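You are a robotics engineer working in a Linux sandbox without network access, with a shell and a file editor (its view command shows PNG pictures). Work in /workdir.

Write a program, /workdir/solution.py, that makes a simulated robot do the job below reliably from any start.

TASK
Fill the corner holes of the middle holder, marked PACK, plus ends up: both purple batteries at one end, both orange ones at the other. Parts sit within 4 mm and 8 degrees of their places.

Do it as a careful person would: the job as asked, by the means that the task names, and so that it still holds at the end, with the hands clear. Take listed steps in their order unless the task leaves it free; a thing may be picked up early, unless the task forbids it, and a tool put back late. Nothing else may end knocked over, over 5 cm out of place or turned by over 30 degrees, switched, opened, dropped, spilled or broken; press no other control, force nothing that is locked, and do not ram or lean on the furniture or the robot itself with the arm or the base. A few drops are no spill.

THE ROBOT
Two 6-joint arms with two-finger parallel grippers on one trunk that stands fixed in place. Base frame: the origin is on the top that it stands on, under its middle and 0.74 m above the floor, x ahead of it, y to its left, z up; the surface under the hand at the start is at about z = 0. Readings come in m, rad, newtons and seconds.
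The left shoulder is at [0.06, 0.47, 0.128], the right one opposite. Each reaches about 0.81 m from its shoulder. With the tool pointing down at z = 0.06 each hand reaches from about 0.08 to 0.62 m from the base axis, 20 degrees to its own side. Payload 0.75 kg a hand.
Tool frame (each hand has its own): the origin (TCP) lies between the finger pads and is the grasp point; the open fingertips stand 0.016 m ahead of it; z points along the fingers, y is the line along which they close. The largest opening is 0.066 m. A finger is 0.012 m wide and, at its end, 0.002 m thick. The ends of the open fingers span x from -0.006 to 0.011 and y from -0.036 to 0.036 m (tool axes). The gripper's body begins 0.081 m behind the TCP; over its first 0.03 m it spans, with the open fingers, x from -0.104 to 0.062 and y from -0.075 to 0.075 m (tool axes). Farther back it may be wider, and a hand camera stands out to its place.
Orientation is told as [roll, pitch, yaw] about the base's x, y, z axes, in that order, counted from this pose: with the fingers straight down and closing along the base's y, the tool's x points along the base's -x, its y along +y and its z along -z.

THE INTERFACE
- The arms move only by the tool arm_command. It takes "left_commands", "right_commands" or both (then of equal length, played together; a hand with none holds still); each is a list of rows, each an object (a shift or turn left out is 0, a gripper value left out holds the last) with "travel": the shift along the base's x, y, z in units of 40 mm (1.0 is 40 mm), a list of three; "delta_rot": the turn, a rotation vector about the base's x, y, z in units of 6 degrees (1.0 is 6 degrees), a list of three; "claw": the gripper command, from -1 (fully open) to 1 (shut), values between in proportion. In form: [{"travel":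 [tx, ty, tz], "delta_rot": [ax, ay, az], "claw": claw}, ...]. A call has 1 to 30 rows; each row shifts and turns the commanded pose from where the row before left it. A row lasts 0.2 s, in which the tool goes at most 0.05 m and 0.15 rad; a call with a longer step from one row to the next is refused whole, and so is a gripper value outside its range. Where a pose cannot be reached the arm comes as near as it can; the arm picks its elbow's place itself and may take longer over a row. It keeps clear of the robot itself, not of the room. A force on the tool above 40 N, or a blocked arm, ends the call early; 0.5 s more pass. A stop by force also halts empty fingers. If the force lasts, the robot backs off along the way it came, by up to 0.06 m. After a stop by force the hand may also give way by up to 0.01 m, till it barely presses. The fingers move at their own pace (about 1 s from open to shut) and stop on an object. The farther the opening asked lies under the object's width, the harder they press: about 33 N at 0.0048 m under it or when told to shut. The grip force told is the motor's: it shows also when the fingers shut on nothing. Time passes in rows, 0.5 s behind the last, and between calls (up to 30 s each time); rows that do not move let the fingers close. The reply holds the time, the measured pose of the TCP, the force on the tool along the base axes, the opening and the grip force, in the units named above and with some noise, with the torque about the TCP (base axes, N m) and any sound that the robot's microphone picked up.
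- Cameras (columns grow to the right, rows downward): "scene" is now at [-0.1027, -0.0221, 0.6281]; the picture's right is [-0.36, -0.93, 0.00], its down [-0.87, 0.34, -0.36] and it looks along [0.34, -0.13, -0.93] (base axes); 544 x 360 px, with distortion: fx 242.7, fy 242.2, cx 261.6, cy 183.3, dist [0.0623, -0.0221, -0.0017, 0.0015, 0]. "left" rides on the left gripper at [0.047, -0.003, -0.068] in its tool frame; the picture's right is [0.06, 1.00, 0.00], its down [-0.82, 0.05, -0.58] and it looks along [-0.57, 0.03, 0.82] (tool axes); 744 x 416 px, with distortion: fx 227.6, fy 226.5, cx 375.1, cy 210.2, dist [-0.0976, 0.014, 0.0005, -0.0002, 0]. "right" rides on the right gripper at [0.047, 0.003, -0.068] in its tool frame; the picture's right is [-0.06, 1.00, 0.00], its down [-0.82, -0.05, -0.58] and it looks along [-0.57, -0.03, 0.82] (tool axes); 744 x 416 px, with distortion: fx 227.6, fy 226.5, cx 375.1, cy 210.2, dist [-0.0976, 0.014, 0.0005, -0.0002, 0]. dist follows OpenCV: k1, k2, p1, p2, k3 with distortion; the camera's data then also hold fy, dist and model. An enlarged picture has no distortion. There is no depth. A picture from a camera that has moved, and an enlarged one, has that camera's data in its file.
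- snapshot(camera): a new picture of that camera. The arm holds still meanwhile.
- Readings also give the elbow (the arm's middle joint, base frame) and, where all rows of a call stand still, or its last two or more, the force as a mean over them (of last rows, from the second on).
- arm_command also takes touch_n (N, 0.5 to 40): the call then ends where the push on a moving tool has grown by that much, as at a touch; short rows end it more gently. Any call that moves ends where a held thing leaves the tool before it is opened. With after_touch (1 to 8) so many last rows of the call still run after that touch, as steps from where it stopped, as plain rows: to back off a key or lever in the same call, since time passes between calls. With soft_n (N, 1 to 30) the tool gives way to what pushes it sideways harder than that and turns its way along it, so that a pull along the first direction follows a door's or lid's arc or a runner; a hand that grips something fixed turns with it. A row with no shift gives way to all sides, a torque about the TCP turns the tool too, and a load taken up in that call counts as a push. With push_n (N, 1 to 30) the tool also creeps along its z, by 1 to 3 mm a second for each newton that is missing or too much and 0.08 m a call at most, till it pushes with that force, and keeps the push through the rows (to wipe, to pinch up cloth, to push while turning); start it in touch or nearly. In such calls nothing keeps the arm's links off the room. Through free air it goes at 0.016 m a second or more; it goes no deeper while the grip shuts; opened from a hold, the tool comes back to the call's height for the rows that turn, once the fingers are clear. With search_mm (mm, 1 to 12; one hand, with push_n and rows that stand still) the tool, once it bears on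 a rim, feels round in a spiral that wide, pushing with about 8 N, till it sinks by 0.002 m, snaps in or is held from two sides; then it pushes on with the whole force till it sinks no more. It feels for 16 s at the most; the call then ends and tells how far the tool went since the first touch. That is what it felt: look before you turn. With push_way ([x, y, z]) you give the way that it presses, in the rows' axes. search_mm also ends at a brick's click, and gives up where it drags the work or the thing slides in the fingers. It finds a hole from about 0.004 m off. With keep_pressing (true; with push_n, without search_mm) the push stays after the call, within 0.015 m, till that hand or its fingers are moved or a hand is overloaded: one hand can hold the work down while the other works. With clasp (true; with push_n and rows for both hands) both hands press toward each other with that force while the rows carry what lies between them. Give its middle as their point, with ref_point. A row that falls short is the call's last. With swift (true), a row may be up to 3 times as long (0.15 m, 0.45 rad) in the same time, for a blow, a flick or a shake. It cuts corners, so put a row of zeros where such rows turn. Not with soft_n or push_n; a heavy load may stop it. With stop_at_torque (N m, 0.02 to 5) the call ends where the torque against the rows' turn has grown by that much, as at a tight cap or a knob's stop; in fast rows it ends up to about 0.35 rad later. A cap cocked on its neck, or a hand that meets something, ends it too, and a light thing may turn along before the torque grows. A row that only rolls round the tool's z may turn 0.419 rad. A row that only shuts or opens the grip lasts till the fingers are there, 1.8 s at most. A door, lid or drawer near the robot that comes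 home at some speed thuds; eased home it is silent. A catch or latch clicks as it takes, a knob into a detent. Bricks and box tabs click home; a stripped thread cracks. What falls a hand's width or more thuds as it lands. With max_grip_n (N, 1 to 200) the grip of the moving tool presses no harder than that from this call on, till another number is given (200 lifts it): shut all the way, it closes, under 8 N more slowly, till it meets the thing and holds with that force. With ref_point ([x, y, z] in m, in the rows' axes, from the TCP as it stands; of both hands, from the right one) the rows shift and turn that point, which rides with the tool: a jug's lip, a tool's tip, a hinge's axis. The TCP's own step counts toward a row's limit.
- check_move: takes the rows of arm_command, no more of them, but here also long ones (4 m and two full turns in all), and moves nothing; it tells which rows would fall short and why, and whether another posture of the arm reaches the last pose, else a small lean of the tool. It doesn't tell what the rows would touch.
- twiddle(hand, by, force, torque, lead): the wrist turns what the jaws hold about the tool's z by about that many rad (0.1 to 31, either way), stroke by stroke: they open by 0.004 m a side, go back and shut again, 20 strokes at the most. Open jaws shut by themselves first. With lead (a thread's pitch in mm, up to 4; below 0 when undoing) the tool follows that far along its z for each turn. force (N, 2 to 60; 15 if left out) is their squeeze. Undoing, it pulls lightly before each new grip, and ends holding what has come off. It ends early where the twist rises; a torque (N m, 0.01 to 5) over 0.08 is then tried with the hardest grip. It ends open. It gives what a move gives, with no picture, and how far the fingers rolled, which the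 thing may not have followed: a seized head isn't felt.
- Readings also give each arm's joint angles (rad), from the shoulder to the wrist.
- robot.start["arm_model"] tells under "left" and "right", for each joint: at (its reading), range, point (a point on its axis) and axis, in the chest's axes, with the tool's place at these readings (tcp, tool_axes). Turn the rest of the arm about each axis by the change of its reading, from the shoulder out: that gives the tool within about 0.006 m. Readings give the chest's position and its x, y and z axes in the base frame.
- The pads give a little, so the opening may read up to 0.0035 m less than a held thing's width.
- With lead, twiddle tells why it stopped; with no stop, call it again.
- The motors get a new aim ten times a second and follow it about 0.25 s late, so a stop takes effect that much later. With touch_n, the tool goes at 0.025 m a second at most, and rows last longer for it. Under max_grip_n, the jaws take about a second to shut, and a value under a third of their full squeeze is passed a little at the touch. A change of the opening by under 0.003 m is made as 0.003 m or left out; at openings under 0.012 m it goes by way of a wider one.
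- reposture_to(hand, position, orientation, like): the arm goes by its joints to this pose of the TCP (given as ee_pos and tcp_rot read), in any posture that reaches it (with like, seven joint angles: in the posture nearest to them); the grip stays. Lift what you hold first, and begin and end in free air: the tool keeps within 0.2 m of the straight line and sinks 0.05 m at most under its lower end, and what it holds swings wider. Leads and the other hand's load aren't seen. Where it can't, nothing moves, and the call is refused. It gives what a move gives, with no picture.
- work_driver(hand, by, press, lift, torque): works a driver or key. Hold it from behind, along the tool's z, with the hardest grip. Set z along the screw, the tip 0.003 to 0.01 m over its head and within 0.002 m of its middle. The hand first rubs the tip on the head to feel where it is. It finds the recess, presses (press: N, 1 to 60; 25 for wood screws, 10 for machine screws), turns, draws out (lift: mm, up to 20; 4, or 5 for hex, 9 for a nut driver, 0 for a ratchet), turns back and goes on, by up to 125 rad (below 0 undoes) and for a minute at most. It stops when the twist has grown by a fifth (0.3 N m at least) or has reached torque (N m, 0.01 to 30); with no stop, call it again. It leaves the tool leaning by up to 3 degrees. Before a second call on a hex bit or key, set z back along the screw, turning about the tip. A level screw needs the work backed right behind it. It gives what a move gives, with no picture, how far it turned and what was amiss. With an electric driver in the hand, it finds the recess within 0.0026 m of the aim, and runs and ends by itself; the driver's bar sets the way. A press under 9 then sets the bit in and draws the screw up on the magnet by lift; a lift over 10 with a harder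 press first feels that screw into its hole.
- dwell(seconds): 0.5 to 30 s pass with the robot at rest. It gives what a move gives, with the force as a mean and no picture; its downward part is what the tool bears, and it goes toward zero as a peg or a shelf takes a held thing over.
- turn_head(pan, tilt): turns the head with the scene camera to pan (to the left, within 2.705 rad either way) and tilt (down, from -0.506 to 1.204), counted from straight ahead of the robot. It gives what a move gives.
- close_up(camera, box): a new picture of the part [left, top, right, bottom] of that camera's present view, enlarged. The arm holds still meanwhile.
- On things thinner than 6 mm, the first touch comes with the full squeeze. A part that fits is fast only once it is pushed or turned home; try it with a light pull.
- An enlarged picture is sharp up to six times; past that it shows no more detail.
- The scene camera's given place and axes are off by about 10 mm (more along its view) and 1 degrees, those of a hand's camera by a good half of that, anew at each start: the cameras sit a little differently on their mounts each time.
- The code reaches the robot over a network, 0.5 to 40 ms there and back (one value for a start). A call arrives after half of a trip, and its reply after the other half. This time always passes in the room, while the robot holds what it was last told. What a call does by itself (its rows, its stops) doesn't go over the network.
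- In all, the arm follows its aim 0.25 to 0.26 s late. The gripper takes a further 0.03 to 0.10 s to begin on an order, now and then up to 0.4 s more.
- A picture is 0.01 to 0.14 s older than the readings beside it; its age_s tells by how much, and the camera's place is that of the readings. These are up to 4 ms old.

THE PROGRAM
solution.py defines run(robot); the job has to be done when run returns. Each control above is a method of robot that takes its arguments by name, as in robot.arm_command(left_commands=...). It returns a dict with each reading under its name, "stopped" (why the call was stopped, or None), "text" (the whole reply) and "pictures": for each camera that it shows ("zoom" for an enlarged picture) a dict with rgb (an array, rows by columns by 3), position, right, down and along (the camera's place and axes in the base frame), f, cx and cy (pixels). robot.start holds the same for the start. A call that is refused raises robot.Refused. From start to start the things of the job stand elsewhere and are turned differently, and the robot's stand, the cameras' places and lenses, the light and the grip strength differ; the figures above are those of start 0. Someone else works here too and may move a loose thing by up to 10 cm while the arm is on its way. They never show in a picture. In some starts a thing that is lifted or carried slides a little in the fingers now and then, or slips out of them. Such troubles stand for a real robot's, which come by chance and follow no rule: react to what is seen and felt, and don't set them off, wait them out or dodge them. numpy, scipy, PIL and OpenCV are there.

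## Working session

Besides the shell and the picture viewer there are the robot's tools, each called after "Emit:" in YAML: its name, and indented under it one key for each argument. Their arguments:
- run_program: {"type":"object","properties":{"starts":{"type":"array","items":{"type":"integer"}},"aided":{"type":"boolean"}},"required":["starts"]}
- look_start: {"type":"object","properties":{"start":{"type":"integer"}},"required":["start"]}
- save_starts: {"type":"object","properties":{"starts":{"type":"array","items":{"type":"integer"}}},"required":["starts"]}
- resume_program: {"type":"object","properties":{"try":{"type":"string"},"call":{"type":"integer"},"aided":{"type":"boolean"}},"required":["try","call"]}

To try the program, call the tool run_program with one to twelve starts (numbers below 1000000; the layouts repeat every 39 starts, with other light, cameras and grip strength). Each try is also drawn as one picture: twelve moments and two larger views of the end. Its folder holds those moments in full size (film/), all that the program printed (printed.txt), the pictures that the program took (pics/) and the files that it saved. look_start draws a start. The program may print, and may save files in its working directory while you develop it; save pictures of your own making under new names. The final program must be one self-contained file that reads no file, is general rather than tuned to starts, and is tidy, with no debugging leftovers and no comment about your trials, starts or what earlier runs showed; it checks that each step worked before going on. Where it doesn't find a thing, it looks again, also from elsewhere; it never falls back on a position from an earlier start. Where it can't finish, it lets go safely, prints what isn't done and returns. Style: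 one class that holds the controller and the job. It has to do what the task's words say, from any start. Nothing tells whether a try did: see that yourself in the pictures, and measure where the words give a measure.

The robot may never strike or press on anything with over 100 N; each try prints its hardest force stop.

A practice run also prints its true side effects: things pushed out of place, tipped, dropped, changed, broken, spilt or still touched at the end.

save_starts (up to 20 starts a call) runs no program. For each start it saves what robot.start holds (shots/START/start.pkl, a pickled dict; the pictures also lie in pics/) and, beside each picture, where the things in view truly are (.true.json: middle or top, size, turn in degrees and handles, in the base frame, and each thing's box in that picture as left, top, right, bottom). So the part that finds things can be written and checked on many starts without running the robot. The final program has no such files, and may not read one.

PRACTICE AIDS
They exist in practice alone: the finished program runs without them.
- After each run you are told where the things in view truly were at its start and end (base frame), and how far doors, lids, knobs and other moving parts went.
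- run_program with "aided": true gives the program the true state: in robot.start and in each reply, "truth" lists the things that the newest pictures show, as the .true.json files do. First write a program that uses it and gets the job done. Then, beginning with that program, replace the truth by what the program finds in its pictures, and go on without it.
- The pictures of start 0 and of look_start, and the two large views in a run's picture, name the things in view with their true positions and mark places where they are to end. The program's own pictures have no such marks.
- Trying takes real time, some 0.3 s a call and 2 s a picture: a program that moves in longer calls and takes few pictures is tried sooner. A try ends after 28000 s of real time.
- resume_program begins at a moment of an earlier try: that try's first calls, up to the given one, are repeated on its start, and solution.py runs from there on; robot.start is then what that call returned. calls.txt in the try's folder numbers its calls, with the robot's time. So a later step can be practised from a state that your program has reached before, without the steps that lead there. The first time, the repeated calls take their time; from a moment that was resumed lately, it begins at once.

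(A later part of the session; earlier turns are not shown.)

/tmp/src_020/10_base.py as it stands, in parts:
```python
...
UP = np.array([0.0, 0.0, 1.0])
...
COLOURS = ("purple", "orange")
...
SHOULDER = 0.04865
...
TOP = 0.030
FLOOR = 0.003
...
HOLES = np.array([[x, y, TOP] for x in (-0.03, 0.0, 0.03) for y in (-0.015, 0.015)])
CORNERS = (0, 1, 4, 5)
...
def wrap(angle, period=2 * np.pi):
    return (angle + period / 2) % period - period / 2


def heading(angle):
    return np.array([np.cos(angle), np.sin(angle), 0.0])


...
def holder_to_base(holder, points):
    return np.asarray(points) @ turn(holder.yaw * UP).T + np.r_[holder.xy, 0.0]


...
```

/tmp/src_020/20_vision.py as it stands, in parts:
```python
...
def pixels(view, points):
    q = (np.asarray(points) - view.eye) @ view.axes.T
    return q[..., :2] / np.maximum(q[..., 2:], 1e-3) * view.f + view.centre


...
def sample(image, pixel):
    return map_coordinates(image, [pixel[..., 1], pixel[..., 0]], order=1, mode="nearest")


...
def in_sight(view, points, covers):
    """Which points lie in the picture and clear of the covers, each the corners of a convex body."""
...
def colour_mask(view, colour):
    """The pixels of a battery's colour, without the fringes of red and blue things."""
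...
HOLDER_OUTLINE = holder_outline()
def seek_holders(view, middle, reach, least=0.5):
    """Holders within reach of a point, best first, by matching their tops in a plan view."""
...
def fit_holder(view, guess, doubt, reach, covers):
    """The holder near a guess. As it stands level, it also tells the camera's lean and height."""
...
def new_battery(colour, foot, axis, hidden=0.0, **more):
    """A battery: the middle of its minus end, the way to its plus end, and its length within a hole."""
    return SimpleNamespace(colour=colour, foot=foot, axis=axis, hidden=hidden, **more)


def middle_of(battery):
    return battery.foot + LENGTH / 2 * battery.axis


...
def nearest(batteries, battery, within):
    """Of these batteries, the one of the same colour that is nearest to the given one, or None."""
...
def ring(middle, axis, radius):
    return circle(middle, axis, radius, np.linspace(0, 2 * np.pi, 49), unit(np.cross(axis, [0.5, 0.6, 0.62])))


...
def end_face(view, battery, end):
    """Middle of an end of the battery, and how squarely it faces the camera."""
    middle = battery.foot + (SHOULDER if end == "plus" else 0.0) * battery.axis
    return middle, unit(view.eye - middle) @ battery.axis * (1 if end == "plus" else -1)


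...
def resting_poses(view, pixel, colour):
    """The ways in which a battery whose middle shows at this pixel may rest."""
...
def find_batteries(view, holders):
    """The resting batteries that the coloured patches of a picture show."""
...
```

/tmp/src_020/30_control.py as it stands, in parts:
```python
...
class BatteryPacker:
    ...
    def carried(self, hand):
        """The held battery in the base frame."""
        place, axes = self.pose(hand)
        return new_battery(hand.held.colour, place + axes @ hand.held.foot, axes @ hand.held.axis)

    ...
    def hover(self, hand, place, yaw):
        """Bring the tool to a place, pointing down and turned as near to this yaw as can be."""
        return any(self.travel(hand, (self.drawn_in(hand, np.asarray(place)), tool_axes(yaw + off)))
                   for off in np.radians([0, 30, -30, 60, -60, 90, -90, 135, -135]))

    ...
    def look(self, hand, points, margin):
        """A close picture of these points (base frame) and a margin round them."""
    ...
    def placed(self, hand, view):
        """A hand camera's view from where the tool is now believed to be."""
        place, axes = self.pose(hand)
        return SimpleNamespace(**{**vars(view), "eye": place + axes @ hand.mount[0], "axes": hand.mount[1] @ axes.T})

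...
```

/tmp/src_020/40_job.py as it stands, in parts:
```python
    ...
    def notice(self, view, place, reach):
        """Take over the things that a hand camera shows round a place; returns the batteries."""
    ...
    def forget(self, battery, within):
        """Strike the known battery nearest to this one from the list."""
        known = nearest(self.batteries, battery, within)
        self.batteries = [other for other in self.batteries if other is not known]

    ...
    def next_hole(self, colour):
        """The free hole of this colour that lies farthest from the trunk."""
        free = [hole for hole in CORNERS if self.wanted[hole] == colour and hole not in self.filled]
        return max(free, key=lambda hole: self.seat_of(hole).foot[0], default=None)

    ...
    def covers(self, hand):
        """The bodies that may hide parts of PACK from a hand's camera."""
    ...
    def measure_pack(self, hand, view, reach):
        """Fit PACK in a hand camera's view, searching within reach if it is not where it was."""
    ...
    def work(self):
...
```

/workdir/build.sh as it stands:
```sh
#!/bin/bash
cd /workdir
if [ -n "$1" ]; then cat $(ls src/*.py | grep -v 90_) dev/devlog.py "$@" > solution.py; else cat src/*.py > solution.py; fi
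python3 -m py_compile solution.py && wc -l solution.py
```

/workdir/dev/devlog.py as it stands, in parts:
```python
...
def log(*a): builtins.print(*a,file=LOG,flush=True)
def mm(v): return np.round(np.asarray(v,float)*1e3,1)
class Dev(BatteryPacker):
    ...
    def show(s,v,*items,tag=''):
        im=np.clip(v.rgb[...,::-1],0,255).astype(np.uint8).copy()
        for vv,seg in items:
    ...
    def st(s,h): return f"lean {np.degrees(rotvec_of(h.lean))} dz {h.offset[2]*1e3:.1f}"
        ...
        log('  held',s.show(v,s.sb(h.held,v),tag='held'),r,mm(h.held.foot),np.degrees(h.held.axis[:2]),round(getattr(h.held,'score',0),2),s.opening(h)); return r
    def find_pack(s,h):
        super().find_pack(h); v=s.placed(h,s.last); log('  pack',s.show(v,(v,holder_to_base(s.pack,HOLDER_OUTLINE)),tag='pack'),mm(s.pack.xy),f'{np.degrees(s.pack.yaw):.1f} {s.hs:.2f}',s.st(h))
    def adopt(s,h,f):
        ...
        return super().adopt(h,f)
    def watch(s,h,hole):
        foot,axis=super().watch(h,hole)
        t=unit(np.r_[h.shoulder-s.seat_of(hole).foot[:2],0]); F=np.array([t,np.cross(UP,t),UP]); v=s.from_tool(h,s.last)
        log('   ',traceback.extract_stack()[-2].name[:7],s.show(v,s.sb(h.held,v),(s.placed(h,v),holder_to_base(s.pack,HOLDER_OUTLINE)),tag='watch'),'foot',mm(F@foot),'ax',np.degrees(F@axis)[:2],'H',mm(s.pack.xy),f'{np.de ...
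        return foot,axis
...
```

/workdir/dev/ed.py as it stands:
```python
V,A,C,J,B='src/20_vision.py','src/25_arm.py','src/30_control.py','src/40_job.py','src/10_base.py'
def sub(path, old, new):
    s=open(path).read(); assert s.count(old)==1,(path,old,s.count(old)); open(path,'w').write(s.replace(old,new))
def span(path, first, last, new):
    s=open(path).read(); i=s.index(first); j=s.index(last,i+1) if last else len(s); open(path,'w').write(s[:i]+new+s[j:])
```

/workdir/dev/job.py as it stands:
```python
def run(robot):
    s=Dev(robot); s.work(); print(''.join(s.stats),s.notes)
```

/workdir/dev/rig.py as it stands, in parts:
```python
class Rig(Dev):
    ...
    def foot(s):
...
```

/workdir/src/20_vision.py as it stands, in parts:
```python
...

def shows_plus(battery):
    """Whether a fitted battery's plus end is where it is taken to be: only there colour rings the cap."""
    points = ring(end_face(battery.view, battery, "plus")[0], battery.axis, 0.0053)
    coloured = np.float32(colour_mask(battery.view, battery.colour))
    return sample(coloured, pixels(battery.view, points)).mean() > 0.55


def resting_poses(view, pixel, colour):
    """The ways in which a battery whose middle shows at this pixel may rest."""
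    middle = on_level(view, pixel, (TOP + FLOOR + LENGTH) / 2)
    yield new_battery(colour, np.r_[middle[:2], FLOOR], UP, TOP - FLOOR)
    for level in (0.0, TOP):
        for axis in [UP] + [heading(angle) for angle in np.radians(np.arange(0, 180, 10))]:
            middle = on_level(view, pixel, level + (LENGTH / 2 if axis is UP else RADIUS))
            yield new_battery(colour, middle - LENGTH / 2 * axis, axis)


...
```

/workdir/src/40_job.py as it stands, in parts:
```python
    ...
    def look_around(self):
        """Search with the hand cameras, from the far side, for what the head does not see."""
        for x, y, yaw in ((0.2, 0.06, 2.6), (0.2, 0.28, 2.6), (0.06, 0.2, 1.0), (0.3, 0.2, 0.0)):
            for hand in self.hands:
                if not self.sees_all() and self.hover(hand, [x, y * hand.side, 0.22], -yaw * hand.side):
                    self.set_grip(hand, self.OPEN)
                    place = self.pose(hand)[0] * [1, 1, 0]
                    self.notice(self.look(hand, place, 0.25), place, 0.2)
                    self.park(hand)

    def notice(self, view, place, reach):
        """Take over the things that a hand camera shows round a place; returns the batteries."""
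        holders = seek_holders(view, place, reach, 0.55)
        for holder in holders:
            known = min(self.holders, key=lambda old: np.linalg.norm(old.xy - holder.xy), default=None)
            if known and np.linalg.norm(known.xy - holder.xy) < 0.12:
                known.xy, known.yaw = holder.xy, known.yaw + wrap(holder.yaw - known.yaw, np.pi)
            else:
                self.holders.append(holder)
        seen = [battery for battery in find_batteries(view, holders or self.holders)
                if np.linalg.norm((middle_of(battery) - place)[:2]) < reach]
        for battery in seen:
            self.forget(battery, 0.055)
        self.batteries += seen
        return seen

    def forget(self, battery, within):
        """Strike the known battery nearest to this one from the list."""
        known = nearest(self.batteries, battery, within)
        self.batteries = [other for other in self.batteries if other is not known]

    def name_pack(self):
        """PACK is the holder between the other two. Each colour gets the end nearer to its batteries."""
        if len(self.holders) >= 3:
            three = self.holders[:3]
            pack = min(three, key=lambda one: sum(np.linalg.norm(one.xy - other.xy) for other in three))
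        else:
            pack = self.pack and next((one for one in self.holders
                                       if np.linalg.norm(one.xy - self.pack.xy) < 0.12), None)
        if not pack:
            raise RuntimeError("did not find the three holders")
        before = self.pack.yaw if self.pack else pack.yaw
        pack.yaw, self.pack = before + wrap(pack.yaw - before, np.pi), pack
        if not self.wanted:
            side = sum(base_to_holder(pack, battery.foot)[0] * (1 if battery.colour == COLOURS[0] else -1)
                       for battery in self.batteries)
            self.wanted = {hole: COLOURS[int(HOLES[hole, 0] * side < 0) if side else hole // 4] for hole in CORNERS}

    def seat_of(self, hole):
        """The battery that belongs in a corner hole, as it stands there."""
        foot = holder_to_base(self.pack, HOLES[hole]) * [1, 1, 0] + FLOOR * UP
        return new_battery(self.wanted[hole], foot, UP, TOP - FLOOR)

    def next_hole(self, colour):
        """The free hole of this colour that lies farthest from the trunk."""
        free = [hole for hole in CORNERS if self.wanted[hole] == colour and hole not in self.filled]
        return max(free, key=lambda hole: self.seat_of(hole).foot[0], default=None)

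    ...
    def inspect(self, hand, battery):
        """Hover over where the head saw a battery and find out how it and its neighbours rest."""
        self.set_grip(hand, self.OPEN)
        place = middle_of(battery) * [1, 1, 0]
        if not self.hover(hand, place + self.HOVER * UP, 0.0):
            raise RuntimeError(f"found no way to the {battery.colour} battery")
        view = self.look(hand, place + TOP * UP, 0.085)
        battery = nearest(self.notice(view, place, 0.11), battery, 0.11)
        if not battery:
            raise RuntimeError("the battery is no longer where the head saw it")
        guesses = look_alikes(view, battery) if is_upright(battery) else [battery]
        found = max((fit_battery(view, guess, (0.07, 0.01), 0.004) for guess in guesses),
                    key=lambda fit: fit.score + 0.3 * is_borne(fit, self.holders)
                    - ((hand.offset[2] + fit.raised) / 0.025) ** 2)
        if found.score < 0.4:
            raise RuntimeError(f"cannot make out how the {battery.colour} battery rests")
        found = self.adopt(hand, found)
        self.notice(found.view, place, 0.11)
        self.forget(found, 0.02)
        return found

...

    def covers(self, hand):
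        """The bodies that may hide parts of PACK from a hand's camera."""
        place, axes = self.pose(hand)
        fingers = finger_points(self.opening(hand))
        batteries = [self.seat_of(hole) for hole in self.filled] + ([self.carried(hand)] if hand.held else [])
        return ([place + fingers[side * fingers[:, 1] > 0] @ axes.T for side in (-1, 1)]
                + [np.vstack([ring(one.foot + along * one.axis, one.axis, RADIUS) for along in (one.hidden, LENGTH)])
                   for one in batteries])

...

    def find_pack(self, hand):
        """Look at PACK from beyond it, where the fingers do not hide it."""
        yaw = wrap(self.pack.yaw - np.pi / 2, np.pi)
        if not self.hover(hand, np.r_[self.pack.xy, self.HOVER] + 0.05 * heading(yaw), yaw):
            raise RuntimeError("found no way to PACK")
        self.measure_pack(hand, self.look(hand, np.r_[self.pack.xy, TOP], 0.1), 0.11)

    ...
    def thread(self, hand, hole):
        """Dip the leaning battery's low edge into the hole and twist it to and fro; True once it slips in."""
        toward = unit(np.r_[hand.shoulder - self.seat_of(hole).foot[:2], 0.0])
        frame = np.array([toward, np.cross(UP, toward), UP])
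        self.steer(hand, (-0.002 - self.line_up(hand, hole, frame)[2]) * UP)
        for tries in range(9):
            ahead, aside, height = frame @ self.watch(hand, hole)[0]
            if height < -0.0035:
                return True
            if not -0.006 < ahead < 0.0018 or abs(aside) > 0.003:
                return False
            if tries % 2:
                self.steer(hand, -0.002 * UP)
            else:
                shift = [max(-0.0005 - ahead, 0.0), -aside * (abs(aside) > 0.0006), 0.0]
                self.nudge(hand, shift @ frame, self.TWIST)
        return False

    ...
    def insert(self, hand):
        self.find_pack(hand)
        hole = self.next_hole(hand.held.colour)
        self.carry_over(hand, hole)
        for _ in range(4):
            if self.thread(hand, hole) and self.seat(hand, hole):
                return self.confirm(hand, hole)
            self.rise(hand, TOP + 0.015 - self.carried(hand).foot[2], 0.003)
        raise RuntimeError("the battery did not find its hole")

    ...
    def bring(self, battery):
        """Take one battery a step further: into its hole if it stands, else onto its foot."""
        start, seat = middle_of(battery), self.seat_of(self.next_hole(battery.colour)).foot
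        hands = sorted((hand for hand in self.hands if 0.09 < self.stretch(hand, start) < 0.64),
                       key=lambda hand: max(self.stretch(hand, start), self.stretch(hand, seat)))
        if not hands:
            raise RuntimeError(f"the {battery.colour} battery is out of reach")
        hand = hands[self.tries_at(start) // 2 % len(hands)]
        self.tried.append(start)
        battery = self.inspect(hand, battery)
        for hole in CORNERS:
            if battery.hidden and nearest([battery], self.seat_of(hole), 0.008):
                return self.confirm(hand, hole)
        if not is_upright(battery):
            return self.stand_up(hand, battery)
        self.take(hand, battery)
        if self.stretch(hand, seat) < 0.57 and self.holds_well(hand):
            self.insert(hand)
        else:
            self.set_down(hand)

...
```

```bash
cd /workdir && cat > /tmp/ed1.py <<'E'
exec(open('dev/ed.py').read())
span(J,'    def notice(self, view, place, reach):','    def forget(', '''    def notice(self, hand, view, place, reach):
        """Take over the things that a hand camera shows round a place; returns the batteries."""
        for guess in seek_holders(view, place, reach, 0.5):
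            holder = fit_holder(view, guess, (0.07, 0.01), 0.004, self.covers(hand))
            if holder.score < 0.72:
                continue
            known = min(self.holders, key=lambda old: np.linalg.norm(old.xy - holder.xy), default=None)
            if known and np.linalg.norm(known.xy - holder.xy) < 0.12:
                known.xy, known.yaw = holder.xy, known.yaw + wrap(holder.yaw - known.yaw, np.pi)
            else:
                self.holders.append(holder)
        seen = [battery for battery in find_batteries(view, self.holders)
                if np.linalg.norm((middle_of(battery) - place)[:2]) < reach]
        for battery in seen:
            self.forget(battery, 0.055)
        self.batteries += seen
        return seen

''')
sub(J,'self.notice(self.look(hand, place, 0.25), place, 0.2)','self.notice(hand, self.look(hand, place, 0.25), place, 0.2)')
sub(J,'self.notice(view, place, 0.11)','self.notice(hand, view, place, 0.11)')
sub(J,'self.notice(found.view, place, 0.11)','self.notice(hand, found.view, place, 0.11)')
E
python3 /tmp/ed1.py; python3 - <<'E'
import json,glob
for n in (0,5,9):
    j=json.load(open(glob.glob(f'/workdir/shots/{n}/pics/*scene.true.json')[0]))
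    for t in (j if isinstance(j,list) else j.get('things',j)): print(n,{k:v for k,v in t.items() if k!='box'})
E
```

```text
0 {'name': 'purple battery', 'centre': [0.111, 0.032, 0.056], 'size': [0.014, 0.014, 0.05], 'yaw': -70.0, 'tilt': 0, 'foot_top_z': [0.03, 0.081]}
0 {'name': 'purple battery', 'centre': [0.169, -0.264, 0.007], 'size': [0.014, 0.014, 0.05], 'yaw': -119.0, 'tilt': 90, 'foot_top_z': [-0.001, 0.015]}
0 {'name': 'orange battery', 'centre': [0.228, 0.146, 0.025], 'size': [0.014, 0.014, 0.05], 'yaw': 41.0, 'tilt': 0, 'foot_top_z': [0.0, 0.051]}
0 {'name': 'orange battery', 'centre': [0.005, 0.11, 0.025], 'size': [0.014, 0.014, 0.05], 'yaw': 47.0, 'tilt': 0, 'foot_top_z': [0.0, 0.051]}
0 {'name': 'small stock bin', 'centre': [0.5, 0.33, 0.035], 'size': [0.1, 0.14, 0.07], 'yaw': -93.0, 'tilt': 0, 'foot_top_z': [0.0, 0.07]}
0 {'name': 'alkaline rack', 'centre': [0.131, -0.196, 0.015], 'size': [0.11, 0.075, 0.03], 'yaw': -120.0, 'tilt': 0, 'foot_top_z': [0.0, 0.03]}
0 {'name': 'lithium rack', 'centre': [0.11, 0.31, 0.015], 'size': [0.11, 0.075, 0.03], 'yaw': -90.0, 'tilt': 0, 'foot_top_z': [0.0, 0.03]}
0 {'name': 'small stock bin', 'centre': [0.5, 0.47, 0.035], 'size': [0.1, 0.14, 0.07], 'yaw': -88.0, 'tilt': 0, 'foot_top_z': [0.0, 0.07]}
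0 {'name': 'pack holder', 'centre': [0.11, 0.05, 0.015], 'size': [0.11, 0.075, 0.03], 'yaw': -90.0, 'tilt': 0, 'foot_top_z': [0.0, 0.03]}
5 {'name': 'purple battery', 'centre': [0.111, -0.068, 0.056], 'size': [0.014, 0.014, 0.05], 'yaw': -70.0, 'tilt': 0, 'foot_top_z': [0.03, 0.081]}
5 {'name': 'purple battery', 'centre': [0.031, -0.143, 0.025], 'size': [0.014, 0.014, 0.05], 'yaw': -96.0, 'tilt': 0, 'foot_top_z': [0.0, 0.051]}
5 {'name': 'orange battery', 'centre': [0.122, 0.313, 0.025], 'size': [0.014, 0.014, 0.05], 'yaw': 141.0, 'tilt': 0, 'foot_top_z': [0.0, 0.051]}
5 {'name': 'orange battery', 'centre': [0.211, 0.277, 0.028], 'size': [0.014, 0.014, 0.05], 'yaw': -174.0, 'tilt': 0, 'foot_top_z': [0.003, 0.054]}
5 {'name': 'lithium rack', 'centre': [0.229, 0.225, 0.015], 'size': [0.11, 0.075, 0.03], 'yaw': -52.0, 'tilt': 0, 'foot_top_z': [0.0, 0.03]}
5 {'name': 'small stock bin', 'centre': [0.5, 0.37, 0.035], 'size': [0.1, 0.14, 0.07], 'yaw': -88.0, 'tilt': 0, 'foot_top_z': [0.0, 0.07]}
5 {'name': 'small stock bin', 'centre': [0.5, 0.23, 0.035], 'size': [0.1, 0.14, 0.07], 'yaw': -93.0, 'tilt': 0, 'foot_top_z': [0.0, 0.07]}
5 {'name': 'alkaline rack', 'centre': [0.11, -0.31, 0.015], 'size': [0.11, 0.075, 0.03], 'yaw': -90.0, 'tilt': 0, 'foot_top_z': [0.0, 0.03]}
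9 {'name': 'purple battery', 'centre': [0.111, 0.032, 0.056], 'size': [0.014, 0.014, 0.05], 'yaw': -70.0, 'tilt': 0, 'foot_top_z': [0.03, 0.081]}
9 {'name': 'purple battery', 'centre': [0.189, -0.18, 0.025], 'size': [0.014, 0.014, 0.05], 'yaw': 122.0, 'tilt': 0, 'foot_top_z': [0.0, 0.051]}
9 {'name': 'orange battery', 'centre': [0.104, 0.213, 0.025], 'size': [0.014, 0.014, 0.05], 'yaw': -50.0, 'tilt': 0, 'foot_top_z': [0.0, 0.051]}
9 {'name': 'orange battery', 'centre': [0.008, 0.234, 0.025], 'size': [0.014, 0.014, 0.05], 'yaw': -7.0, 'tilt': 0, 'foot_top_z': [0.0, 0.051]}
9 {'name': 'lithium rack', 'centre': [0.11, 0.31, 0.015], 'size': [0.11, 0.075, 0.03], 'yaw': -90.0, 'tilt': 0, 'foot_top_z': [0.0, 0.03]}
9 {'name': 'small stock bin', 'centre': [0.5, 0.47, 0.035], 'size': [0.1, 0.14, 0.07], 'yaw': -88.0, 'tilt': 0, 'foot_top_z': [0.0, 0.07]}
9 {'name': 'small stock bin', 'centre': [0.5, 0.33, 0.035], 'size': [0.1, 0.14, 0.07], 'yaw': -93.0, 'tilt': 0, 'foot_top_z': [0.0, 0.07]}
9 {'name': 'alkaline rack', 'centre': [0.11, -0.21, 0.015], 'size': [0.11, 0.075, 0.03], 'yaw': -90.0, 'tilt': 0, 'foot_top_z': [0.0, 0.03]}
```

```bash
cd /workdir && cat > /tmp/ed2.py <<'E'
exec(open('dev/ed.py').read())
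span(J,'    def seat_of(self, hole):','    def next_hole(', '''    def foot_in(self, hole):
        return holder_to_base(self.pack, HOLES[hole]) * [1, 1, 0] + FLOOR * UP

    def seat_of(self, hole):
        """The battery that belongs in a corner hole, as it stands there."""
        return new_battery(self.wanted[hole], self.foot_in(hole), UP, TOP - FLOOR)

    def tell_ends(self, occupant):
        """PACK looks alike from both ends: tell them apart by the colours seen in its filled holes."""
        def agreeing():
            return sum(occupant(hole) == self.wanted[hole] for hole in self.filled)

        as_it_is = agreeing()
        self.pack.yaw += np.pi
        if agreeing() <= as_it_is:
            self.pack.yaw -= np.pi

    def listed_in(self, hole):
        """The colour of the known battery that stands in a hole, or None."""
        return next((colour for colour in COLOURS
                     if nearest(self.batteries, new_battery(colour, self.foot_in(hole), UP), 0.016)), None)

    def shown_in(self, hand, view, hole):
        """The colour that a hand camera's view shows on a battery in a hole, or None."""
        points = ring(self.foot_in(hole) + SHOULDER * UP, UP, 0.0055)
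        points = points[in_sight(view, points, self.covers(hand, seated=False))]
        return next((colour for colour in COLOURS if len(points) > 15 and share_of(view, colour, points) > 0.4), None)

''')
sub(J,'''        return max(free, key=lambda hole: self.seat_of(hole).foot[0], default=None)''','''        return max(free, key=lambda hole: self.foot_in(hole)[0], default=None)''')
sub(J,'''            self.wanted = {hole: COLOURS[int(HOLES[hole, 0] * side < 0) if side else hole // 4] for hole in CORNERS}
''','''            self.wanted = {hole: COLOURS[int(HOLES[hole, 0] * (side or 1.0) < 0)] for hole in CORNERS}
        self.tell_ends(self.listed_in)
''')
sub(J,'''    def covers(self, hand):''','''    def covers(self, hand, seated=True):''')
sub(J,'''        batteries = [self.seat_of(hole) for hole in self.filled] + ([self.carried(hand)] if hand.held else [])
''','''        batteries = [self.seat_of(hole) for hole in self.filled if seated] + ([self.carried(hand)] if hand.held else [])
''')
span(J,'    def find_pack(self, hand):','    def watch(', '''    def find_hole(self, hand):
        """Look at PACK from beyond it, where the fingers do not hide it, for the held battery's hole."""
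        yaw = wrap(self.pack.yaw - np.pi / 2, np.pi)
        if not self.hover(hand, np.r_[self.pack.xy, self.HOVER] + 0.05 * heading(yaw), yaw):
            raise RuntimeError("found no way to PACK")
        view = self.look(hand, np.r_[self.pack.xy, TOP], 0.1)
        self.measure_pack(hand, view, 0.11)
        view = self.placed(hand, view)
        self.tell_ends(lambda hole: self.shown_in(hand, view, hole))
        hole = self.next_hole(hand.held.colour)
        if self.shown_in(hand, view, hole):
            raise RuntimeError("the hole is not empty")
        return hole

''')
sub(J,'''        self.find_pack(hand)
        hole = self.next_hole(hand.held.colour)
''','''        hole = self.find_hole(hand)
''')
sub(J,'''hand.shoulder - self.seat_of(hole).foot[:2]''','''hand.shoulder - self.foot_in(hole)[:2]''')
sub(J,'''self.seat_of(self.next_hole(battery.colour)).foot''','''self.foot_in(self.next_hole(battery.colour))''')
span(V,'def shows_plus(battery):','def resting_poses(','''def share_of(view, colour, points):
    """How many of these points show the colour."""
    return sample(np.float32(colour_mask(view, colour)), pixels(view, points)).mean()


def shows_plus(battery):
    """Whether a fitted battery's plus end is where it is taken to be: only there colour rings the cap."""
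    points = ring(end_face(battery.view, battery, "plus")[0], battery.axis, 0.0053)
    return share_of(battery.view, battery.colour, points) > 0.55


''')
sub('dev/devlog.py','''    def find_pack(s,h):
        super().find_pack(h); v=s.placed(h,s.last); log('  pack',s.show(v,(v,holder_to_base(s.pack,HOLDER_OUTLINE)),tag='pack'),mm(s.pack.xy),f'{np.degrees(s.pack.yaw):.1f} {s.hs:.2f}',s.st(h))''',
'''    def find_hole(s,h):
        r=super().find_hole(h); v=s.placed(h,s.last); log('  pack',s.show(v,(v,holder_to_base(s.pack,HOLDER_OUTLINE)),tag='pack'),mm(s.pack.xy),f'{np.degrees(s.pack.yaw):.1f} {s.hs:.2f}',s.st(h),'hole',r,{k:s.shown_in(h,v,k) for k in CORNERS},s.filled); return r''')
E
python3 /tmp/ed2.py && ./build.sh dev/job.py
```

```text
1552 solution.py
```

```bash
cd /workdir && cat > dev/drop.py <<'E'
# dev harness: makes the held battery fall at chosen moments, to practise the recovery
class Dropper:
    def __init__(s,robot): s.r=robot; s.armed=None; s.start=robot.start; s.Refused=robot.Refused
    def __getattr__(s,k): return getattr(s.r,k)
    def arm_command(s,**k):
        key=[q for q in k if q.endswith('_commands')][0]; rows=k[key]
        if s.armed is not None and 'travel' in rows[0]:
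            at=int(s.armed*(len(rows)-1)); s.armed=None
            rows=[dict(r) for r in rows]; rows[at]['claw']=0.3
            head=rows[:at+4]+[{}]*max(0,at+4-len(rows)); tail=[{'claw':1.0}]+rows[at+4:]+[{'claw':1.0}]
            rows=head+tail
            for i in range(0,len(rows),30): r=s.r.arm_command(**{key:rows[i:i+30]})
            return r
        return s.r.arm_command(**k)
class DropDev(Dev):
    ROUNDS=20
    def __init__(s,robot):
        super().__init__(robot); s.rng=np.random.default_rng(int(robot.start['pictures']['scene']['rgb'].sum())+SEED)
        s.plan_={int(k):str(s.rng.choice(STAGES)) for k in s.rng.choice(4,DROPS,replace=False)}; log('PLAN',s.plan_); print(s.plan_)
    def maybe(s,stage,at):
        if s.plan_.get(len(s.filled))==stage: s.plan_.pop(len(s.filled)); s.robot.armed=at; log('DROP',stage); s.stats.append('['+stage+']')
    def rise(s,h,height,step=0.01):
        if h.held and step==0.004: s.maybe('lift',1.0)
        return super().rise(h,height,step)
    def find_hole(s,h): s.maybe('way',s.rng.uniform(.1,.8)); return super().find_hole(h)
    def carry_over(s,h,hole): s.maybe('over',s.rng.uniform(.5,1)); return super().carry_over(h,hole)
    def line_up(s,h,hole,f): s.maybe('line',1.0); return super().line_up(h,hole,f)
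    def survey(s):
        try: super().survey()
        finally:
            tr=s.reading.get('truth') or []
            log('   TRUE',[(t['name'][:3],mm(t['centre']).tolist(),t['yaw'],t['tilt']) for t in tr if 'batt' in t['name'] or 'pack' in t['name']])
SEED=0; DROPS=2; STAGES=['lift','way','way','over','line']
def run(robot):
    s=DropDev(Dropper(robot)); s.work(); print(''.join(s.stats),s.notes)
E
cat dev/job.py; ./build.sh dev/drop.py
```

```text
def run(robot):
    s=Dev(robot); s.work(); print(''.join(s.stats),s.notes)
1585 solution.py
```

Emit:
run_program:
  starts: [20,21,23,27,28,29]
  aided: true

```text
start 20: the program ran to its end; ended at 247 s after 290 calls; force stops 0; side effects: none; picture: runs/021_start20/film.png
truly, at the start (base frame, m): purple battery middle [0.111, -0.068, 0.056], turned -70.0 degrees; purple battery middle [0.222, -0.15, 0.025], turned 20.0 degrees; orange battery middle [0.037, 0.26, 0.025], turned 140.0 degrees; orange battery middle [0.13, 0.098, 0.025], turned -95.0 degrees; small stock bin middle [0.5, 0.23, 0.035], turned -93.0 degrees; small stock bin middle [0.5, 0.37, 0.035], turned -88.0 degrees; pack holder middle [0.11, -0.05, 0.015], turned -90.0 degrees; lithium rack middle [0.11, 0.21, 0.015], turned -90.0 degrees; alkaline rack middle [0.11, -0.31, 0.015], turned -90.0 degrees
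truly, at the end (base frame, m): purple battery middle [0.122, -0.081, 0.028], turned -64.0 degrees; purple battery middle [0.091, -0.08, 0.028], turned -14.0 degrees; orange battery middle [0.122, -0.021, 0.028], turned 137.0 degrees; orange battery middle [0.091, -0.02, 0.028], turned -90.0 degrees; small stock bin middle [0.5, 0.37, 0.035], turned -88.0 degrees; alkaline rack middle [0.11, -0.31, 0.015], turned -90.0 degrees; small stock bin middle [0.5, 0.23, 0.035], turned -93.0 degrees; lithium rack middle [0.11, 0.21, 0.015], turned -90.0 degrees
{1: 'lift', 3: 'over'}
Done: all four corner holes of PACK hold their batteries, plus ends up.
+[lift]D++[over]!+ {'the orange battery slipped out of the fingers': 1}

start 21: the program ran to its end; ended at 298 s after 321 calls; force stops 0; side effects: none; picture: runs/021_start21/film.png
truly, at the start (base frame, m): purple battery middle [0.111, -0.068, 0.056], turned -70.0 degrees; purple battery middle [0.073, -0.2, 0.025], turned 45.0 degrees; orange battery middle [0.13, 0.113, 0.025], turned 79.0 degrees; orange battery middle [0.103, -0.134, 0.025], turned -73.0 degrees; pack holder middle [0.11, -0.05, 0.015], turned -90.0 degrees; lithium rack middle [0.11, 0.21, 0.015], turned -90.0 degrees; alkaline rack middle [0.11, -0.31, 0.015], turned -90.0 degrees; small stock bin middle [0.5, 0.23, 0.035], turned -93.0 degrees
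truly, at the end (base frame, m): purple battery middle [0.099, -0.082, 0.028], turned 83.0 degrees; purple battery middle [0.128, -0.082, 0.028], turned 47.0 degrees; orange battery middle [0.127, -0.022, 0.028], turned 80.0 degrees; orange battery middle [0.096, -0.022, 0.028], turned -116.0 degrees; small stock bin middle [0.5, 0.37, 0.035], turned -88.0 degrees; alkaline rack middle [0.11, -0.31, 0.015], turned -90.0 degrees; small stock bin middle [0.5, 0.23, 0.035], turned -93.0 degrees; lithium rack middle [0.11, 0.21, 0.015], turned -90.0 degrees
{0: 'over', 3: 'lift'}
Done: all four corner holes of PACK hold their batteries, plus ends up.
[over]!+++[lift]D!D+ {'the purple battery slipped out of the fingers': 1, 'the right arm was stopped: stopped in row 1 (right hand): the held thi': 1}

start 23: the program ran to its end; ended at 248 s after 290 calls; force stops 0; side effects: none; picture: runs/021_start23/film.png
truly, at the start (base frame, m): purple battery middle [0.111, -0.068, 0.056], turned -70.0 degrees; purple battery middle [0.114, -0.198, 0.025], turned -95.0 degrees; orange battery middle [0.034, 0.252, 0.025], turned -3.0 degrees; orange battery middle [0.306, 0.032, 0.025], turned 70.0 degrees; small stock bin middle [0.5, 0.23, 0.035], turned -93.0 degrees; pack holder middle [0.11, -0.05, 0.015], turned -90.0 degrees; lithium rack middle [0.11, 0.21, 0.015], turned -90.0 degrees; alkaline rack middle [0.11, -0.31, 0.015], turned -90.0 degrees; small stock bin middle [0.5, 0.37, 0.035], turned -88.0 degrees
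truly, at the end (base frame, m): purple battery middle [0.118, -0.081, 0.028], turned -62.0 degrees; purple battery middle [0.088, -0.083, 0.028], turned -94.0 degrees; orange battery middle [0.116, -0.022, 0.028], turned -8.0 degrees; orange battery middle [0.085, -0.022, 0.028], turned -9.0 degrees; small stock bin middle [0.5, 0.37, 0.035], turned -88.0 degrees; alkaline rack middle [0.11, -0.31, 0.015], turned -90.0 degrees; small stock bin middle [0.5, 0.23, 0.035], turned -93.0 degrees; lithium rack middle [0.11, 0.21, 0.015], turned -90.0 degrees
{0: 'way', 3: 'over'}
Done: all four corner holes of PACK hold their batteries, plus ends up.
[way]!+++[over]!+ {'the purple battery slipped out of the fingers': 1, 'the orange battery slipped out of the fingers': 1}

start 27: the program ran to its end; ended at 391 s after 428 calls; force stops 0; side effects: none; picture: runs/021_start27/film.png
truly, at the start (base frame, m): purple battery middle [0.111, 0.032, 0.056], turned -70.0 degrees; purple battery middle [0.185, -0.226, 0.025], turned -38.0 degrees; orange battery middle [0.105, 0.173, 0.025], turned -79.0 degrees; orange battery middle [0.037, 0.272, 0.025], turned 90.0 degrees; small stock bin middle [0.5, 0.47, 0.035], turned -88.0 degrees; small stock bin middle [0.5, 0.33, 0.035], turned -93.0 degrees; lithium rack middle [0.11, 0.31, 0.015], turned -90.0 degrees; alkaline rack middle [0.11, -0.21, 0.015], turned -90.0 degrees
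truly, at the end (base frame, m): purple battery middle [0.125, 0.02, 0.028], turned -63.0 degrees; purple battery middle [0.095, 0.021, 0.028], turned -12.0 degrees; orange battery middle [0.095, 0.079, 0.028], turned -78.0 degrees; orange battery middle [0.125, 0.08, 0.028], turned 94.0 degrees; small stock bin middle [0.5, 0.47, 0.035], turned -88.0 degrees; small stock bin middle [0.5, 0.33, 0.035], turned -93.0 degrees; lithium rack middle [0.11, 0.31, 0.015], turned -90.0 degrees; alkaline rack middle [0.11, -0.21, 0.015], turned -90.0 degrees
{3: 'way', 1: 'way'}
Done: all four corner holes of PACK hold their batteries, plus ends up.
+[way]!++D!!DD[way]!D+ {'the purple battery slipped out of the fingers': 3, 'the right arm was stopped: stopped in row 1 (right hand): the held thi': 1}

start 28: the program ran to its end; ended at 344 s after 389 calls; force stops 0; side effects: none; picture: runs/021_start28/film.png
truly, at the start (base frame, m): purple battery middle [0.111, 0.032, 0.056], turned -70.0 degrees; purple battery middle [0.065, -0.112, 0.025], turned -146.0 degrees; orange battery middle [0.069, 0.201, 0.025], turned 138.0 degrees; orange battery middle [0.152, 0.146, 0.025], turned -64.0 degrees; small stock bin middle [0.5, 0.47, 0.035], turned -88.0 degrees; small stock bin middle [0.5, 0.33, 0.035], turned -93.0 degrees; lithium rack middle [0.11, 0.31, 0.015], turned -90.0 degrees; alkaline rack middle [0.11, -0.21, 0.015], turned -90.0 degrees
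truly, at the end (base frame, m): purple battery middle [0.125, 0.025, 0.028], turned -68.0 degrees; purple battery middle [0.094, 0.023, 0.028], turned 119.0 degrees; orange battery middle [0.091, 0.083, 0.028], turned 139.0 degrees; orange battery middle [0.121, 0.084, 0.028], turned -62.0 degrees; small stock bin middle [0.5, 0.47, 0.035], turned -88.0 degrees; small stock bin middle [0.5, 0.33, 0.035], turned -93.0 degrees; lithium rack middle [0.11, 0.31, 0.015], turned -90.0 degrees; alkaline rack middle [0.11, -0.21, 0.015], turned -90.0 degrees
{3: 'way', 1: 'way'}
Done: all four corner holes of PACK hold their batteries, plus ends up.
+[way]!++DD[way]!D+ {'the purple battery slipped out of the fingers': 2}

start 29: the program ran to its end; ended at 1244 s after 966 calls; force stops 0; side effects: none; picture: runs/021_start29/film.png
truly, at the start (base frame, m): purple battery middle [0.111, 0.032, 0.056], turned -70.0 degrees; purple battery middle [0.192, -0.129, 0.025], turned -46.0 degrees; orange battery middle [0.141, 0.183, 0.025], turned -28.0 degrees; orange battery middle [0.181, 0.126, 0.025], turned 124.0 degrees; pack holder middle [0.11, 0.05, 0.015], turned -90.0 degrees; alkaline rack middle [0.11, -0.21, 0.015], turned -90.0 degrees; small stock bin middle [0.5, 0.33, 0.035], turned -93.0 degrees; lithium rack middle [0.11, 0.31, 0.015], turned -90.0 degrees; small stock bin middle [0.5, 0.47, 0.035], turned -88.0 degrees
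truly, at the end (base frame, m): purple battery middle [0.112, 0.021, 0.028], turned -55.0 degrees; purple battery middle [0.082, 0.02, 0.028], turned -42.0 degrees; orange battery middle [0.109, 0.082, 0.028], turned -27.0 degrees; orange battery middle [0.079, 0.081, 0.028], turned -133.0 degrees; small stock bin middle [0.5, 0.47, 0.035], turned -88.0 degrees; small stock bin middle [0.5, 0.33, 0.035], turned -93.0 degrees; lithium rack middle [0.11, 0.31, 0.015], turned -90.0 degrees; alkaline rack middle [0.11, -0.21, 0.015], turned -90.0 degrees
{0: 'way', 2: 'over'}
Not done: no battery is seated in the corner holes for: purple, orange
[way]!+++!D[over]!++ {'the purple battery slipped out of the fingers': 1, 'the hole is not empty': 1, 'the orange battery slipped out of the fingers': 1}
```

```bash
cd /workdir && grep -v '^    [a-z]' runs/021_start29/log.txt | grep -v '  sight' | cut -c1-300 | head -70
```

```text
PLAN {0: 'way', 2: 'over'}
== t 23 survey #0 [([98.0, 304.5], 90), ([90.5, -190.5], 90), ([95.0, 57.0], 90)] ['pS [ 167.9 -114.5   25.2] 0.89', 'pSh [103.8  41.   28.2] 0.69', 'oS [125.1 182.6  25.2] 0.84', 'oS [162.4 127.4  25.2] 0.76'] 178 set()
   TRUE [('pur', [111.0, 32.0, 56.0], -70.0, 0), ('pur', [192.0, -129.0, 25.0], -46.0, 0), ('ora', [141.0, 183.0, 25.0], -28.0, 0), ('ora', [181.0, 126.0, 25.0], 124.0, 0)]
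inspect left pSh [103.8  41.   28.2] 0.69
  found #1 pS [111.5  20.3  55.2] 0.89 lean [0.9 3.8 0. ] dz 4.5 ['pS [ 167.9 -114.5   25.2] 0.89', 'oS [125.1 182.6  25.2] 0.84', 'oS [179.9 115.3  25.2] 0.91']
  grip (0, 0, 0.0, 0.032, 32)
  held #6 True [ 1.  -0.4 49.6] [0.  0.4] 0.83 0.013
DROP way
SETBACK the purple battery slipped out of the fingers #7 ['attempt', 'one_round', 'bring', 'insert', 'find_hole', 'find_hole', 'find_hole', 'hover', '<genexpr>', 'travel', 'follow', 'send']
== t 48 survey #8 [([98.0, 304.5], 90), ([90.5, -190.5], 90), ([95.0, 57.0], 90)] ['pS [ 168.1 -114.5   25.2] 0.86', 'pSh [101.6  43.9  28.2] 0.73', 'oS [125.3 182.7  25.2] 0.82', 'oS [162.4 127.4  25.2] 0.76'] 178 set()
   TRUE [('pur', [109.0, 35.0, 56.0], -67.0, 0), ('pur', [192.0, -129.0, 25.0], -46.0, 0), ('ora', [141.0, 183.0, 25.0], -28.0, 0), ('ora', [181.0, 126.0, 25.0], 124.0, 0)]
inspect left pSh [101.6  43.9  28.2] 0.73
  found #9 pS [110.2  22.7  55.2] 0.84 lean [0.8 3.5 0. ] dz 5.5 ['pS [ 168.1 -114.5   25.2] 0.86', 'oS [125.3 182.7  25.2] 0.82', 'oS [181.4 115.8  25.2] 0.91']
  grip (0, 0, 0.0, 0.032, 32)
  held #13 True [-0.3  0.1 47.8] [-0.1 -0.2] 0.82 0.0131
  pack #14 [111.1  37.9] 90.8 1.00 lean [ 0.6  3.4 -0. ] dz 3.5 hole 0 {0: None, 1: None, 4: None, 5: None} set()
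  thread True
  confirm #22 {0}
== t 93 survey #23 [([98.0, 304.5], 90), ([90.5, -190.5], 90), ([92.0, 57.0], 90)] ['pS [ 168.2 -114.5   25.2] 0.86', 'pSh [103.5  28.2  28.2] 0.44', 'oS [125.3 182.7  25.2] 0.82', 'oS [161.5 127.4  25.2] 0.76'] 178 {0}
   TRUE [('pur', [121.0, 20.0, 28.0], -65.0, 0), ('pur', [192.0, -129.0, 25.0], -46.0, 0), ('ora', [141.0, 183.0, 25.0], -28.0, 0), ('ora', [181.0, 126.0, 25.0], 124.0, 0)]
inspect right pS [ 168.2 -114.5   25.2] 0.86
  found #24 pS [ 204.7 -135.8   25.3] 0.83 lean [2.7 1.8 0. ] dz 1.4 ['pSh [103.5  28.2  28.2] 0.44', 'oS [125.3 182.7  25.2] 0.82', 'oS [161.5 127.4  25.2] 0.76']
  grip (0, 0, 0.0, 0.032, 50)
  held #28 True [-1.2  0.4 47.6] [-0.2 -0.6] 0.86 0.0131
  pack #29 [116.8  45.6] 87.8 0.92 lean [ 2.6  3.  -0. ] dz -0.4 hole 1 {0: 'purple', 1: None, 4: None, 5: None} {0}
  thread True
  confirm #40 {0, 1}
== t 222 survey #41 [([108.6, 293.8], 91), ([127.9, -213.4], 90), ([111.6, 33.4], 90)] ['pL [114.   16.3  37.1] 0.42', 'oL [192.1 104.2   7.1] 0.84', 'oS [142.5 167.6  25.2] 0.91'] 178 {0, 1}
   TRUE [('pur', [120.0, 20.0, 28.0], -65.0, 0), ('pur', [90.0, 21.0, 28.0], -48.0, 0), ('ora', [141.0, 183.0, 25.0], -28.0, 0), ('ora', [181.0, 126.0, 25.0], 124.0, 0)]
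inspect left pL [114.   16.3  37.1] 0.42
  found #42 pSh [121.    8.6  28.2] 0.71 lean [1.6 2.5 0. ] dz 3.6 ['oL [192.1 104.2   7.1] 0.84', 'oS [142.5 167.6  25.2] 0.91', 'pSh [90.9  9.3 28.2] 0.86']
  confirm #43 {0}
== t 260 survey #44 [([98.0, 304.5], 90), ([115.4, -218.1], 90), ([114.7, 43.6], 87)] ['oS [137.5 170.4  25.2] 0.96', 'pS [83.7 23.7 25.2] 0.50', 'pSh [124.5  15.6  28.2] 0.52', 'oSh [194.3  99.2  28.2] 0.41'] 178 {0}
   TRUE [('pur', [120.0, 20.0, 28.0], -65.0, 0), ('pur', [90.0, 21.0, 28.0], -48.0, 0), ('ora', [141.0, 183.0, 25.0], -28.0, 0), ('ora', [181.0, 126.0, 25.0], 124.0, 0)]
inspect right pS [83.7 23.7 25.2] 0.50
  found #45 pSh [102.9  15.7  28.3] 0.65 lean [ 1.9  3.  -0. ] dz 1.7 ['oS [137.5 170.4  25.2] 0.96', 'oSh [194.3  99.2  28.2] 0.41', 'pSh [133.9  14.3  28.2] 0.83']
  confirm #46 {0, 1}
== t 298 survey #47 [([98.0, 304.5], 90), ([115.2, -218.3], 90), ([114.8, 42.1], 87)] ['oS [138.5 171.2  25.2] 0.95', 'pS [84.3 22.6 25.2] 0.54', 'pSh [126.5  14.7  28.2] 0.60', 'oL [189.3 122.9   7.1] 0.60'] 178 {0, 1}
   TRUE [('pur', [120.0, 20.0, 28.0], -65.0, 0), ('pur', [90.0, 21.0, 28.0], -48.0, 0), ('ora', [141.0, 183.0, 25.0], -28.0, 0), ('ora', [181.0, 126.0, 25.0], 124.0, 0)]
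inspect left oS [138.5 171.2  25.2] 0.95
  found #48 oS [143.6 172.3  25.2] 0.98 lean [0.9 3.6 0. ] dz 0.7 ['pS [84.3 22.6 25.2] 0.54', 'pSh [126.5  14.7  28.2] 0.60', 'oS [184.1 114.8  25.2] 0.97']
  grip (0, 0, 0.0, 0.032, 30)
  held #52 True [ 2.1 -0.  47.6] [-0.7 -0.1] 0.87 0.0131
  pack #53 [106.1  38.1] 88.7 0.93 lean [ 0.5  4.1 -0. ] dz 2.7 hole 4 {0: 'purple', 1: 'purple', 4: None, 5: None} {0}
  thread True
  confirm #64 {0, 4}
== t 366 survey #65 [([98.0, 304.5], 90), ([114.7, -218.4], 89), ([110.6, 41.7], 90)] ['pS [81.6 20.1 25.2] 0.55', 'pSh [119.6  17.7  28.2] 0.41', 'oS [190.9 114.5  25.2] 0.56', 'oL [107.9  94.4   7.1] 0.51'] 178 {0, 4}
   TRUE [('pur', [118.0, 19.0, 28.0], -62.0, 0), ('pur', [88.0, 19.0, 28.0], -44.0, 0), ('ora', [116.0, 79.0, 28.0], -29.0, 0), ('ora', [181.0, 126.0, 25.0], 124.0, 0)]
inspect left pS [81.6 20.1 25.2] 0.55
  found #66 pSh [91.2  4.9 28.2] 0.63 lean [1.  1.6 0. ] dz 7.2 ['oS [190.9 114.5  25.2] 0.56', 'pSh [123.7   5.8  28.2] 0.76', 'oSh [119.7  67.1  28.2] 0.95']
  confirm #67 {0, 1}
== t 404 survey #68 [([98.0, 304.5], 90), ([114.6, -218.3], 89), ([110.3, 41.0], 91)] ['pS [81.1 20.2 25.2] 0.49', 'pSh [123.8  14.1  28.2] 0.54', 'oL [106.7  95.3   7.1] 0.51', 'oSh [194.4  94.1  28.2] 0.44'] 178 {0, 1}
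   TRUE [('pur', [118.0, 19.0, 28.0], -62.0, 0), ('pur', [88.0, 19.0, 28.0], -44.0, 0), ('ora', [116.0, 79.0, 28.0], -29.0, 0), ('ora', [181.0, 126.0, 25.0], 124.0, 0)]
inspect right pS [81.1 20.2 25.2] 0.49
  found #69 pSh [101.3  12.9  28.3] 0.62 lean [ 1.7  3.  -0.1] dz 1.9 ['oSh [194.4  94.1  28.2] 0.44', 'pSh [132.7  13.4  28.2] 0.83', 'oSh [130.   73.6  28.2] 0.75']
  confirm #70 {0, 1}
== t 442 survey #71 [([98.0, 304.5], 90), ([114.7, -219.0], 90), ([110.2, 40.0], 91)] ['oS [179.7 116.7  25.2] 0.99', 'pS [81.3 19.5 25.2] 0.51', 'pSh [124.6  13.   28.2] 0.61', 'oL [109.7  90.2   7.1] 0.52'] 178 {0, 1}
   TRUE [('pur', [118.0, 19.0, 28.0], -62.0, 0), ('pur', [88.0, 19.0, 28.0], -44.0, 0), ('ora', [116.0, 79.0, 28.0], -29.0, 0), ('ora', [181.0, 126.0, 25.0], 124.0, 0)]
inspect left oS [179.7 116.7  25.2] 0.99
  found #72 oS [184.4 115.4  25.2] 0.94 lean [ 0.4  3.3 -0. ] dz 3.9 ['pS [81.3 19.5 25.2] 0.51', 'pSh [124.6  13.   28.2] 0.61', 'oSh [119.   66.7  28.2] 0.74']
  grip (0, 0, 0.0, 0.032, 43)
  held #76 True [ 1.3  0.7 46.5] [-0.2 -1.2] 0.76 0.013
SETBACK the hole is not empty #77 ['attempt', 'one_round', 'bring', 'insert', 'find_hole', 'find_hole', 'find_hole']
  set_down [300.  60.]
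  held #78 True [ 1.3  0.6 46.4] [-0.2 -1.2] 0.82 0.013
== t 556 survey #79 [([121.5, 292.3], 92), ([136.8, -221.4], 90), ([120.3, 29.4], 92)] ['pL [124.9   3.6  37.1] 0.41', 'oSh [142.4  46.9  28.2] 0.52', 'oL [329.9  54.8   7.1] 0.69'] 179 {0}
   TRUE [('pur', [118.0, 19.0, 28.0], -62.0, 0), ('pur', [88.0, 19.0, 28.0], -44.0, 0), ('ora', [116.0, 79.0, 28.0], -29.0, 0), ('ora', [304.0, 62.0, 25.0], 153.0, 0)]
inspect left oSh [142.4  46.9  28.2] 0.52
  found #80 oSh [116.3  68.7  28.3] 0.90 lean [ 1.3  3.9 -0. ] dz 5.2 ['oL [329.9  54.8   7.1] 0.69', 'pSh [88.9  7.6 28.2] 0.76', 'pSh [119.2   8.3  28.2] 0.85']
  confirm #81 {0, 4}
```

```bash
cd /workdir && python3 - <<'E'
import cv2
a=[cv2.imread(f'runs/021_start29/dbg_{n:03d}.jpg') for n in (23,41)]
print(a[0].shape)
cv2.imwrite('/tmp/m.png',cv2.vconcat([x[150:650,200:1100] for x in a]))
E
grep -v '^    [a-z]' runs/021_start29/log.txt | grep  '== t' | cut -c1-260 | tail -12
```

```text
(722, 1288, 3)
== t 442 survey #71 [([98.0, 304.5], 90), ([114.7, -219.0], 90), ([110.2, 40.0], 91)] ['oS [179.7 116.7  25.2] 0.99', 'pS [81.3 19.5 25.2] 0.51', 'pSh [124.6  13.   28.2] 0.61', 'oL [109.7  90.2   7.1] 0.52'] 178 {0, 1}
== t 556 survey #79 [([121.5, 292.3], 92), ([136.8, -221.4], 90), ([120.3, 29.4], 92)] ['pL [124.9   3.6  37.1] 0.41', 'oSh [142.4  46.9  28.2] 0.52', 'oL [329.9  54.8   7.1] 0.69'] 179 {0}
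== t 594 survey #82 [([98.0, 304.5], 90), ([124.6, -225.6], 90), ([119.1, 34.5], 91)] ['pS [93.8 10.5 25.2] 0.54', 'pSh [134.4   4.3  28.2] 0.57', 'oL [325.5  52.7   7.1] 0.76', 'oSh [131.4  68.7  28.2] 0.66'] 179 {0, 4}
== t 696 survey #90 [([121.6, 292.0], 92), ([136.5, -221.3], 90), ([121.8, 26.8], 91)] ['oSh [100.5  83.2  28.2] 0.37', 'pL [124.    4.1  37.1] 0.45', 'oL [135.4  53.3  37.1] 0.90'] 178 {0, 4}
== t 734 survey #93 [([98.0, 304.5], 90), ([124.7, -225.3], 90), ([119.8, 34.5], 91)] ['oSh [100.4  83.9  28.2] 0.38', 'pSh [99.   7.5 28.2] 0.70', 'pSh [135.6   5.2  28.2] 0.56', 'oL [135.8  53.5  37.1] 0.86'] 178 {0, 4}
== t 773 survey #96 [([98.0, 304.5], 90), ([124.6, -225.8], 90), ([120.0, 33.9], 91)] ['oSh [100.4  83.2  28.2] 0.38', 'pS [94.3 10.6 25.2] 0.55', 'pSh [136.1   4.6  28.2] 0.51', 'oL [136.1  53.1  37.1] 0.87'] 178 {0, 1, 4}
== t 864 survey #99 [([108.6, 294.3], 91), ([136.5, -221.7], 90), ([105.1, 34.8], 92)] ['pL [124.2   4.8  37.1] 0.44', 'oS [132.   34.7  55.2] 0.84', 'oSh [122.1  60.5  28.2] 0.65'] 178 {0, 1, 4}
== t 991 survey #117 [([108.7, 294.6], 91), ([126.9, -213.5], 90), ([103.6, 33.0], 95)] ['pL [108.3  14.   37.1] 0.44', 'oSh [122.9  53.1  28.2] 0.53', 'oSh [87.  58.6 28.2] 0.63'] 178 {0, 4, 5}
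== t 1030 survey #120 [([98.0, 304.5], 90), ([114.5, -218.0], 90), ([108.1, 39.3], 93)] ['oSh [68.3 81.9 28.2] 0.45', 'pS [79.5 17.5 25.2] 0.57', 'pSh [120.3  13.3  28.2] 0.57', 'oL [104.5  76.9  37.1] 0.64'] 178 {1, 4, 5}
== t 1068 survey #123 [([98.0, 304.5], 90), ([114.7, -217.9], 90), ([106.3, 40.8], 93)] ['oSh [68.6 82.2 28.2] 0.40', 'pS [77.8 18.9 25.2] 0.49', 'pSh [122.2  11.9  28.2] 0.64', 'oL [105.   74.2  37.1] 0.65'] 179 {5}
== t 1194 survey #140 [([108.4, 293.9], 91), ([126.8, -213.5], 90), ([100.1, 32.7], 94)] ['pL [108.4  14.   37.1] 0.40', 'oSh [114.1  61.1  28.2] 0.61', 'oSh [83.2 59.6 28.2] 0.56'] 179 {0, 5}
== t 1232 survey #143 [([98.0, 304.5], 90), ([114.5, -218.2], 90), ([104.6, 43.6], 92)] ['oSh [65.1 86.7 28.2] 0.56', 'pS [73.2 23.1 25.2] 0.52', 'pSh [117.9  16.9  28.2] 0.56', 'oL [101.   80.8  37.1] 0.62'] 178 {0, 4, 5}
```

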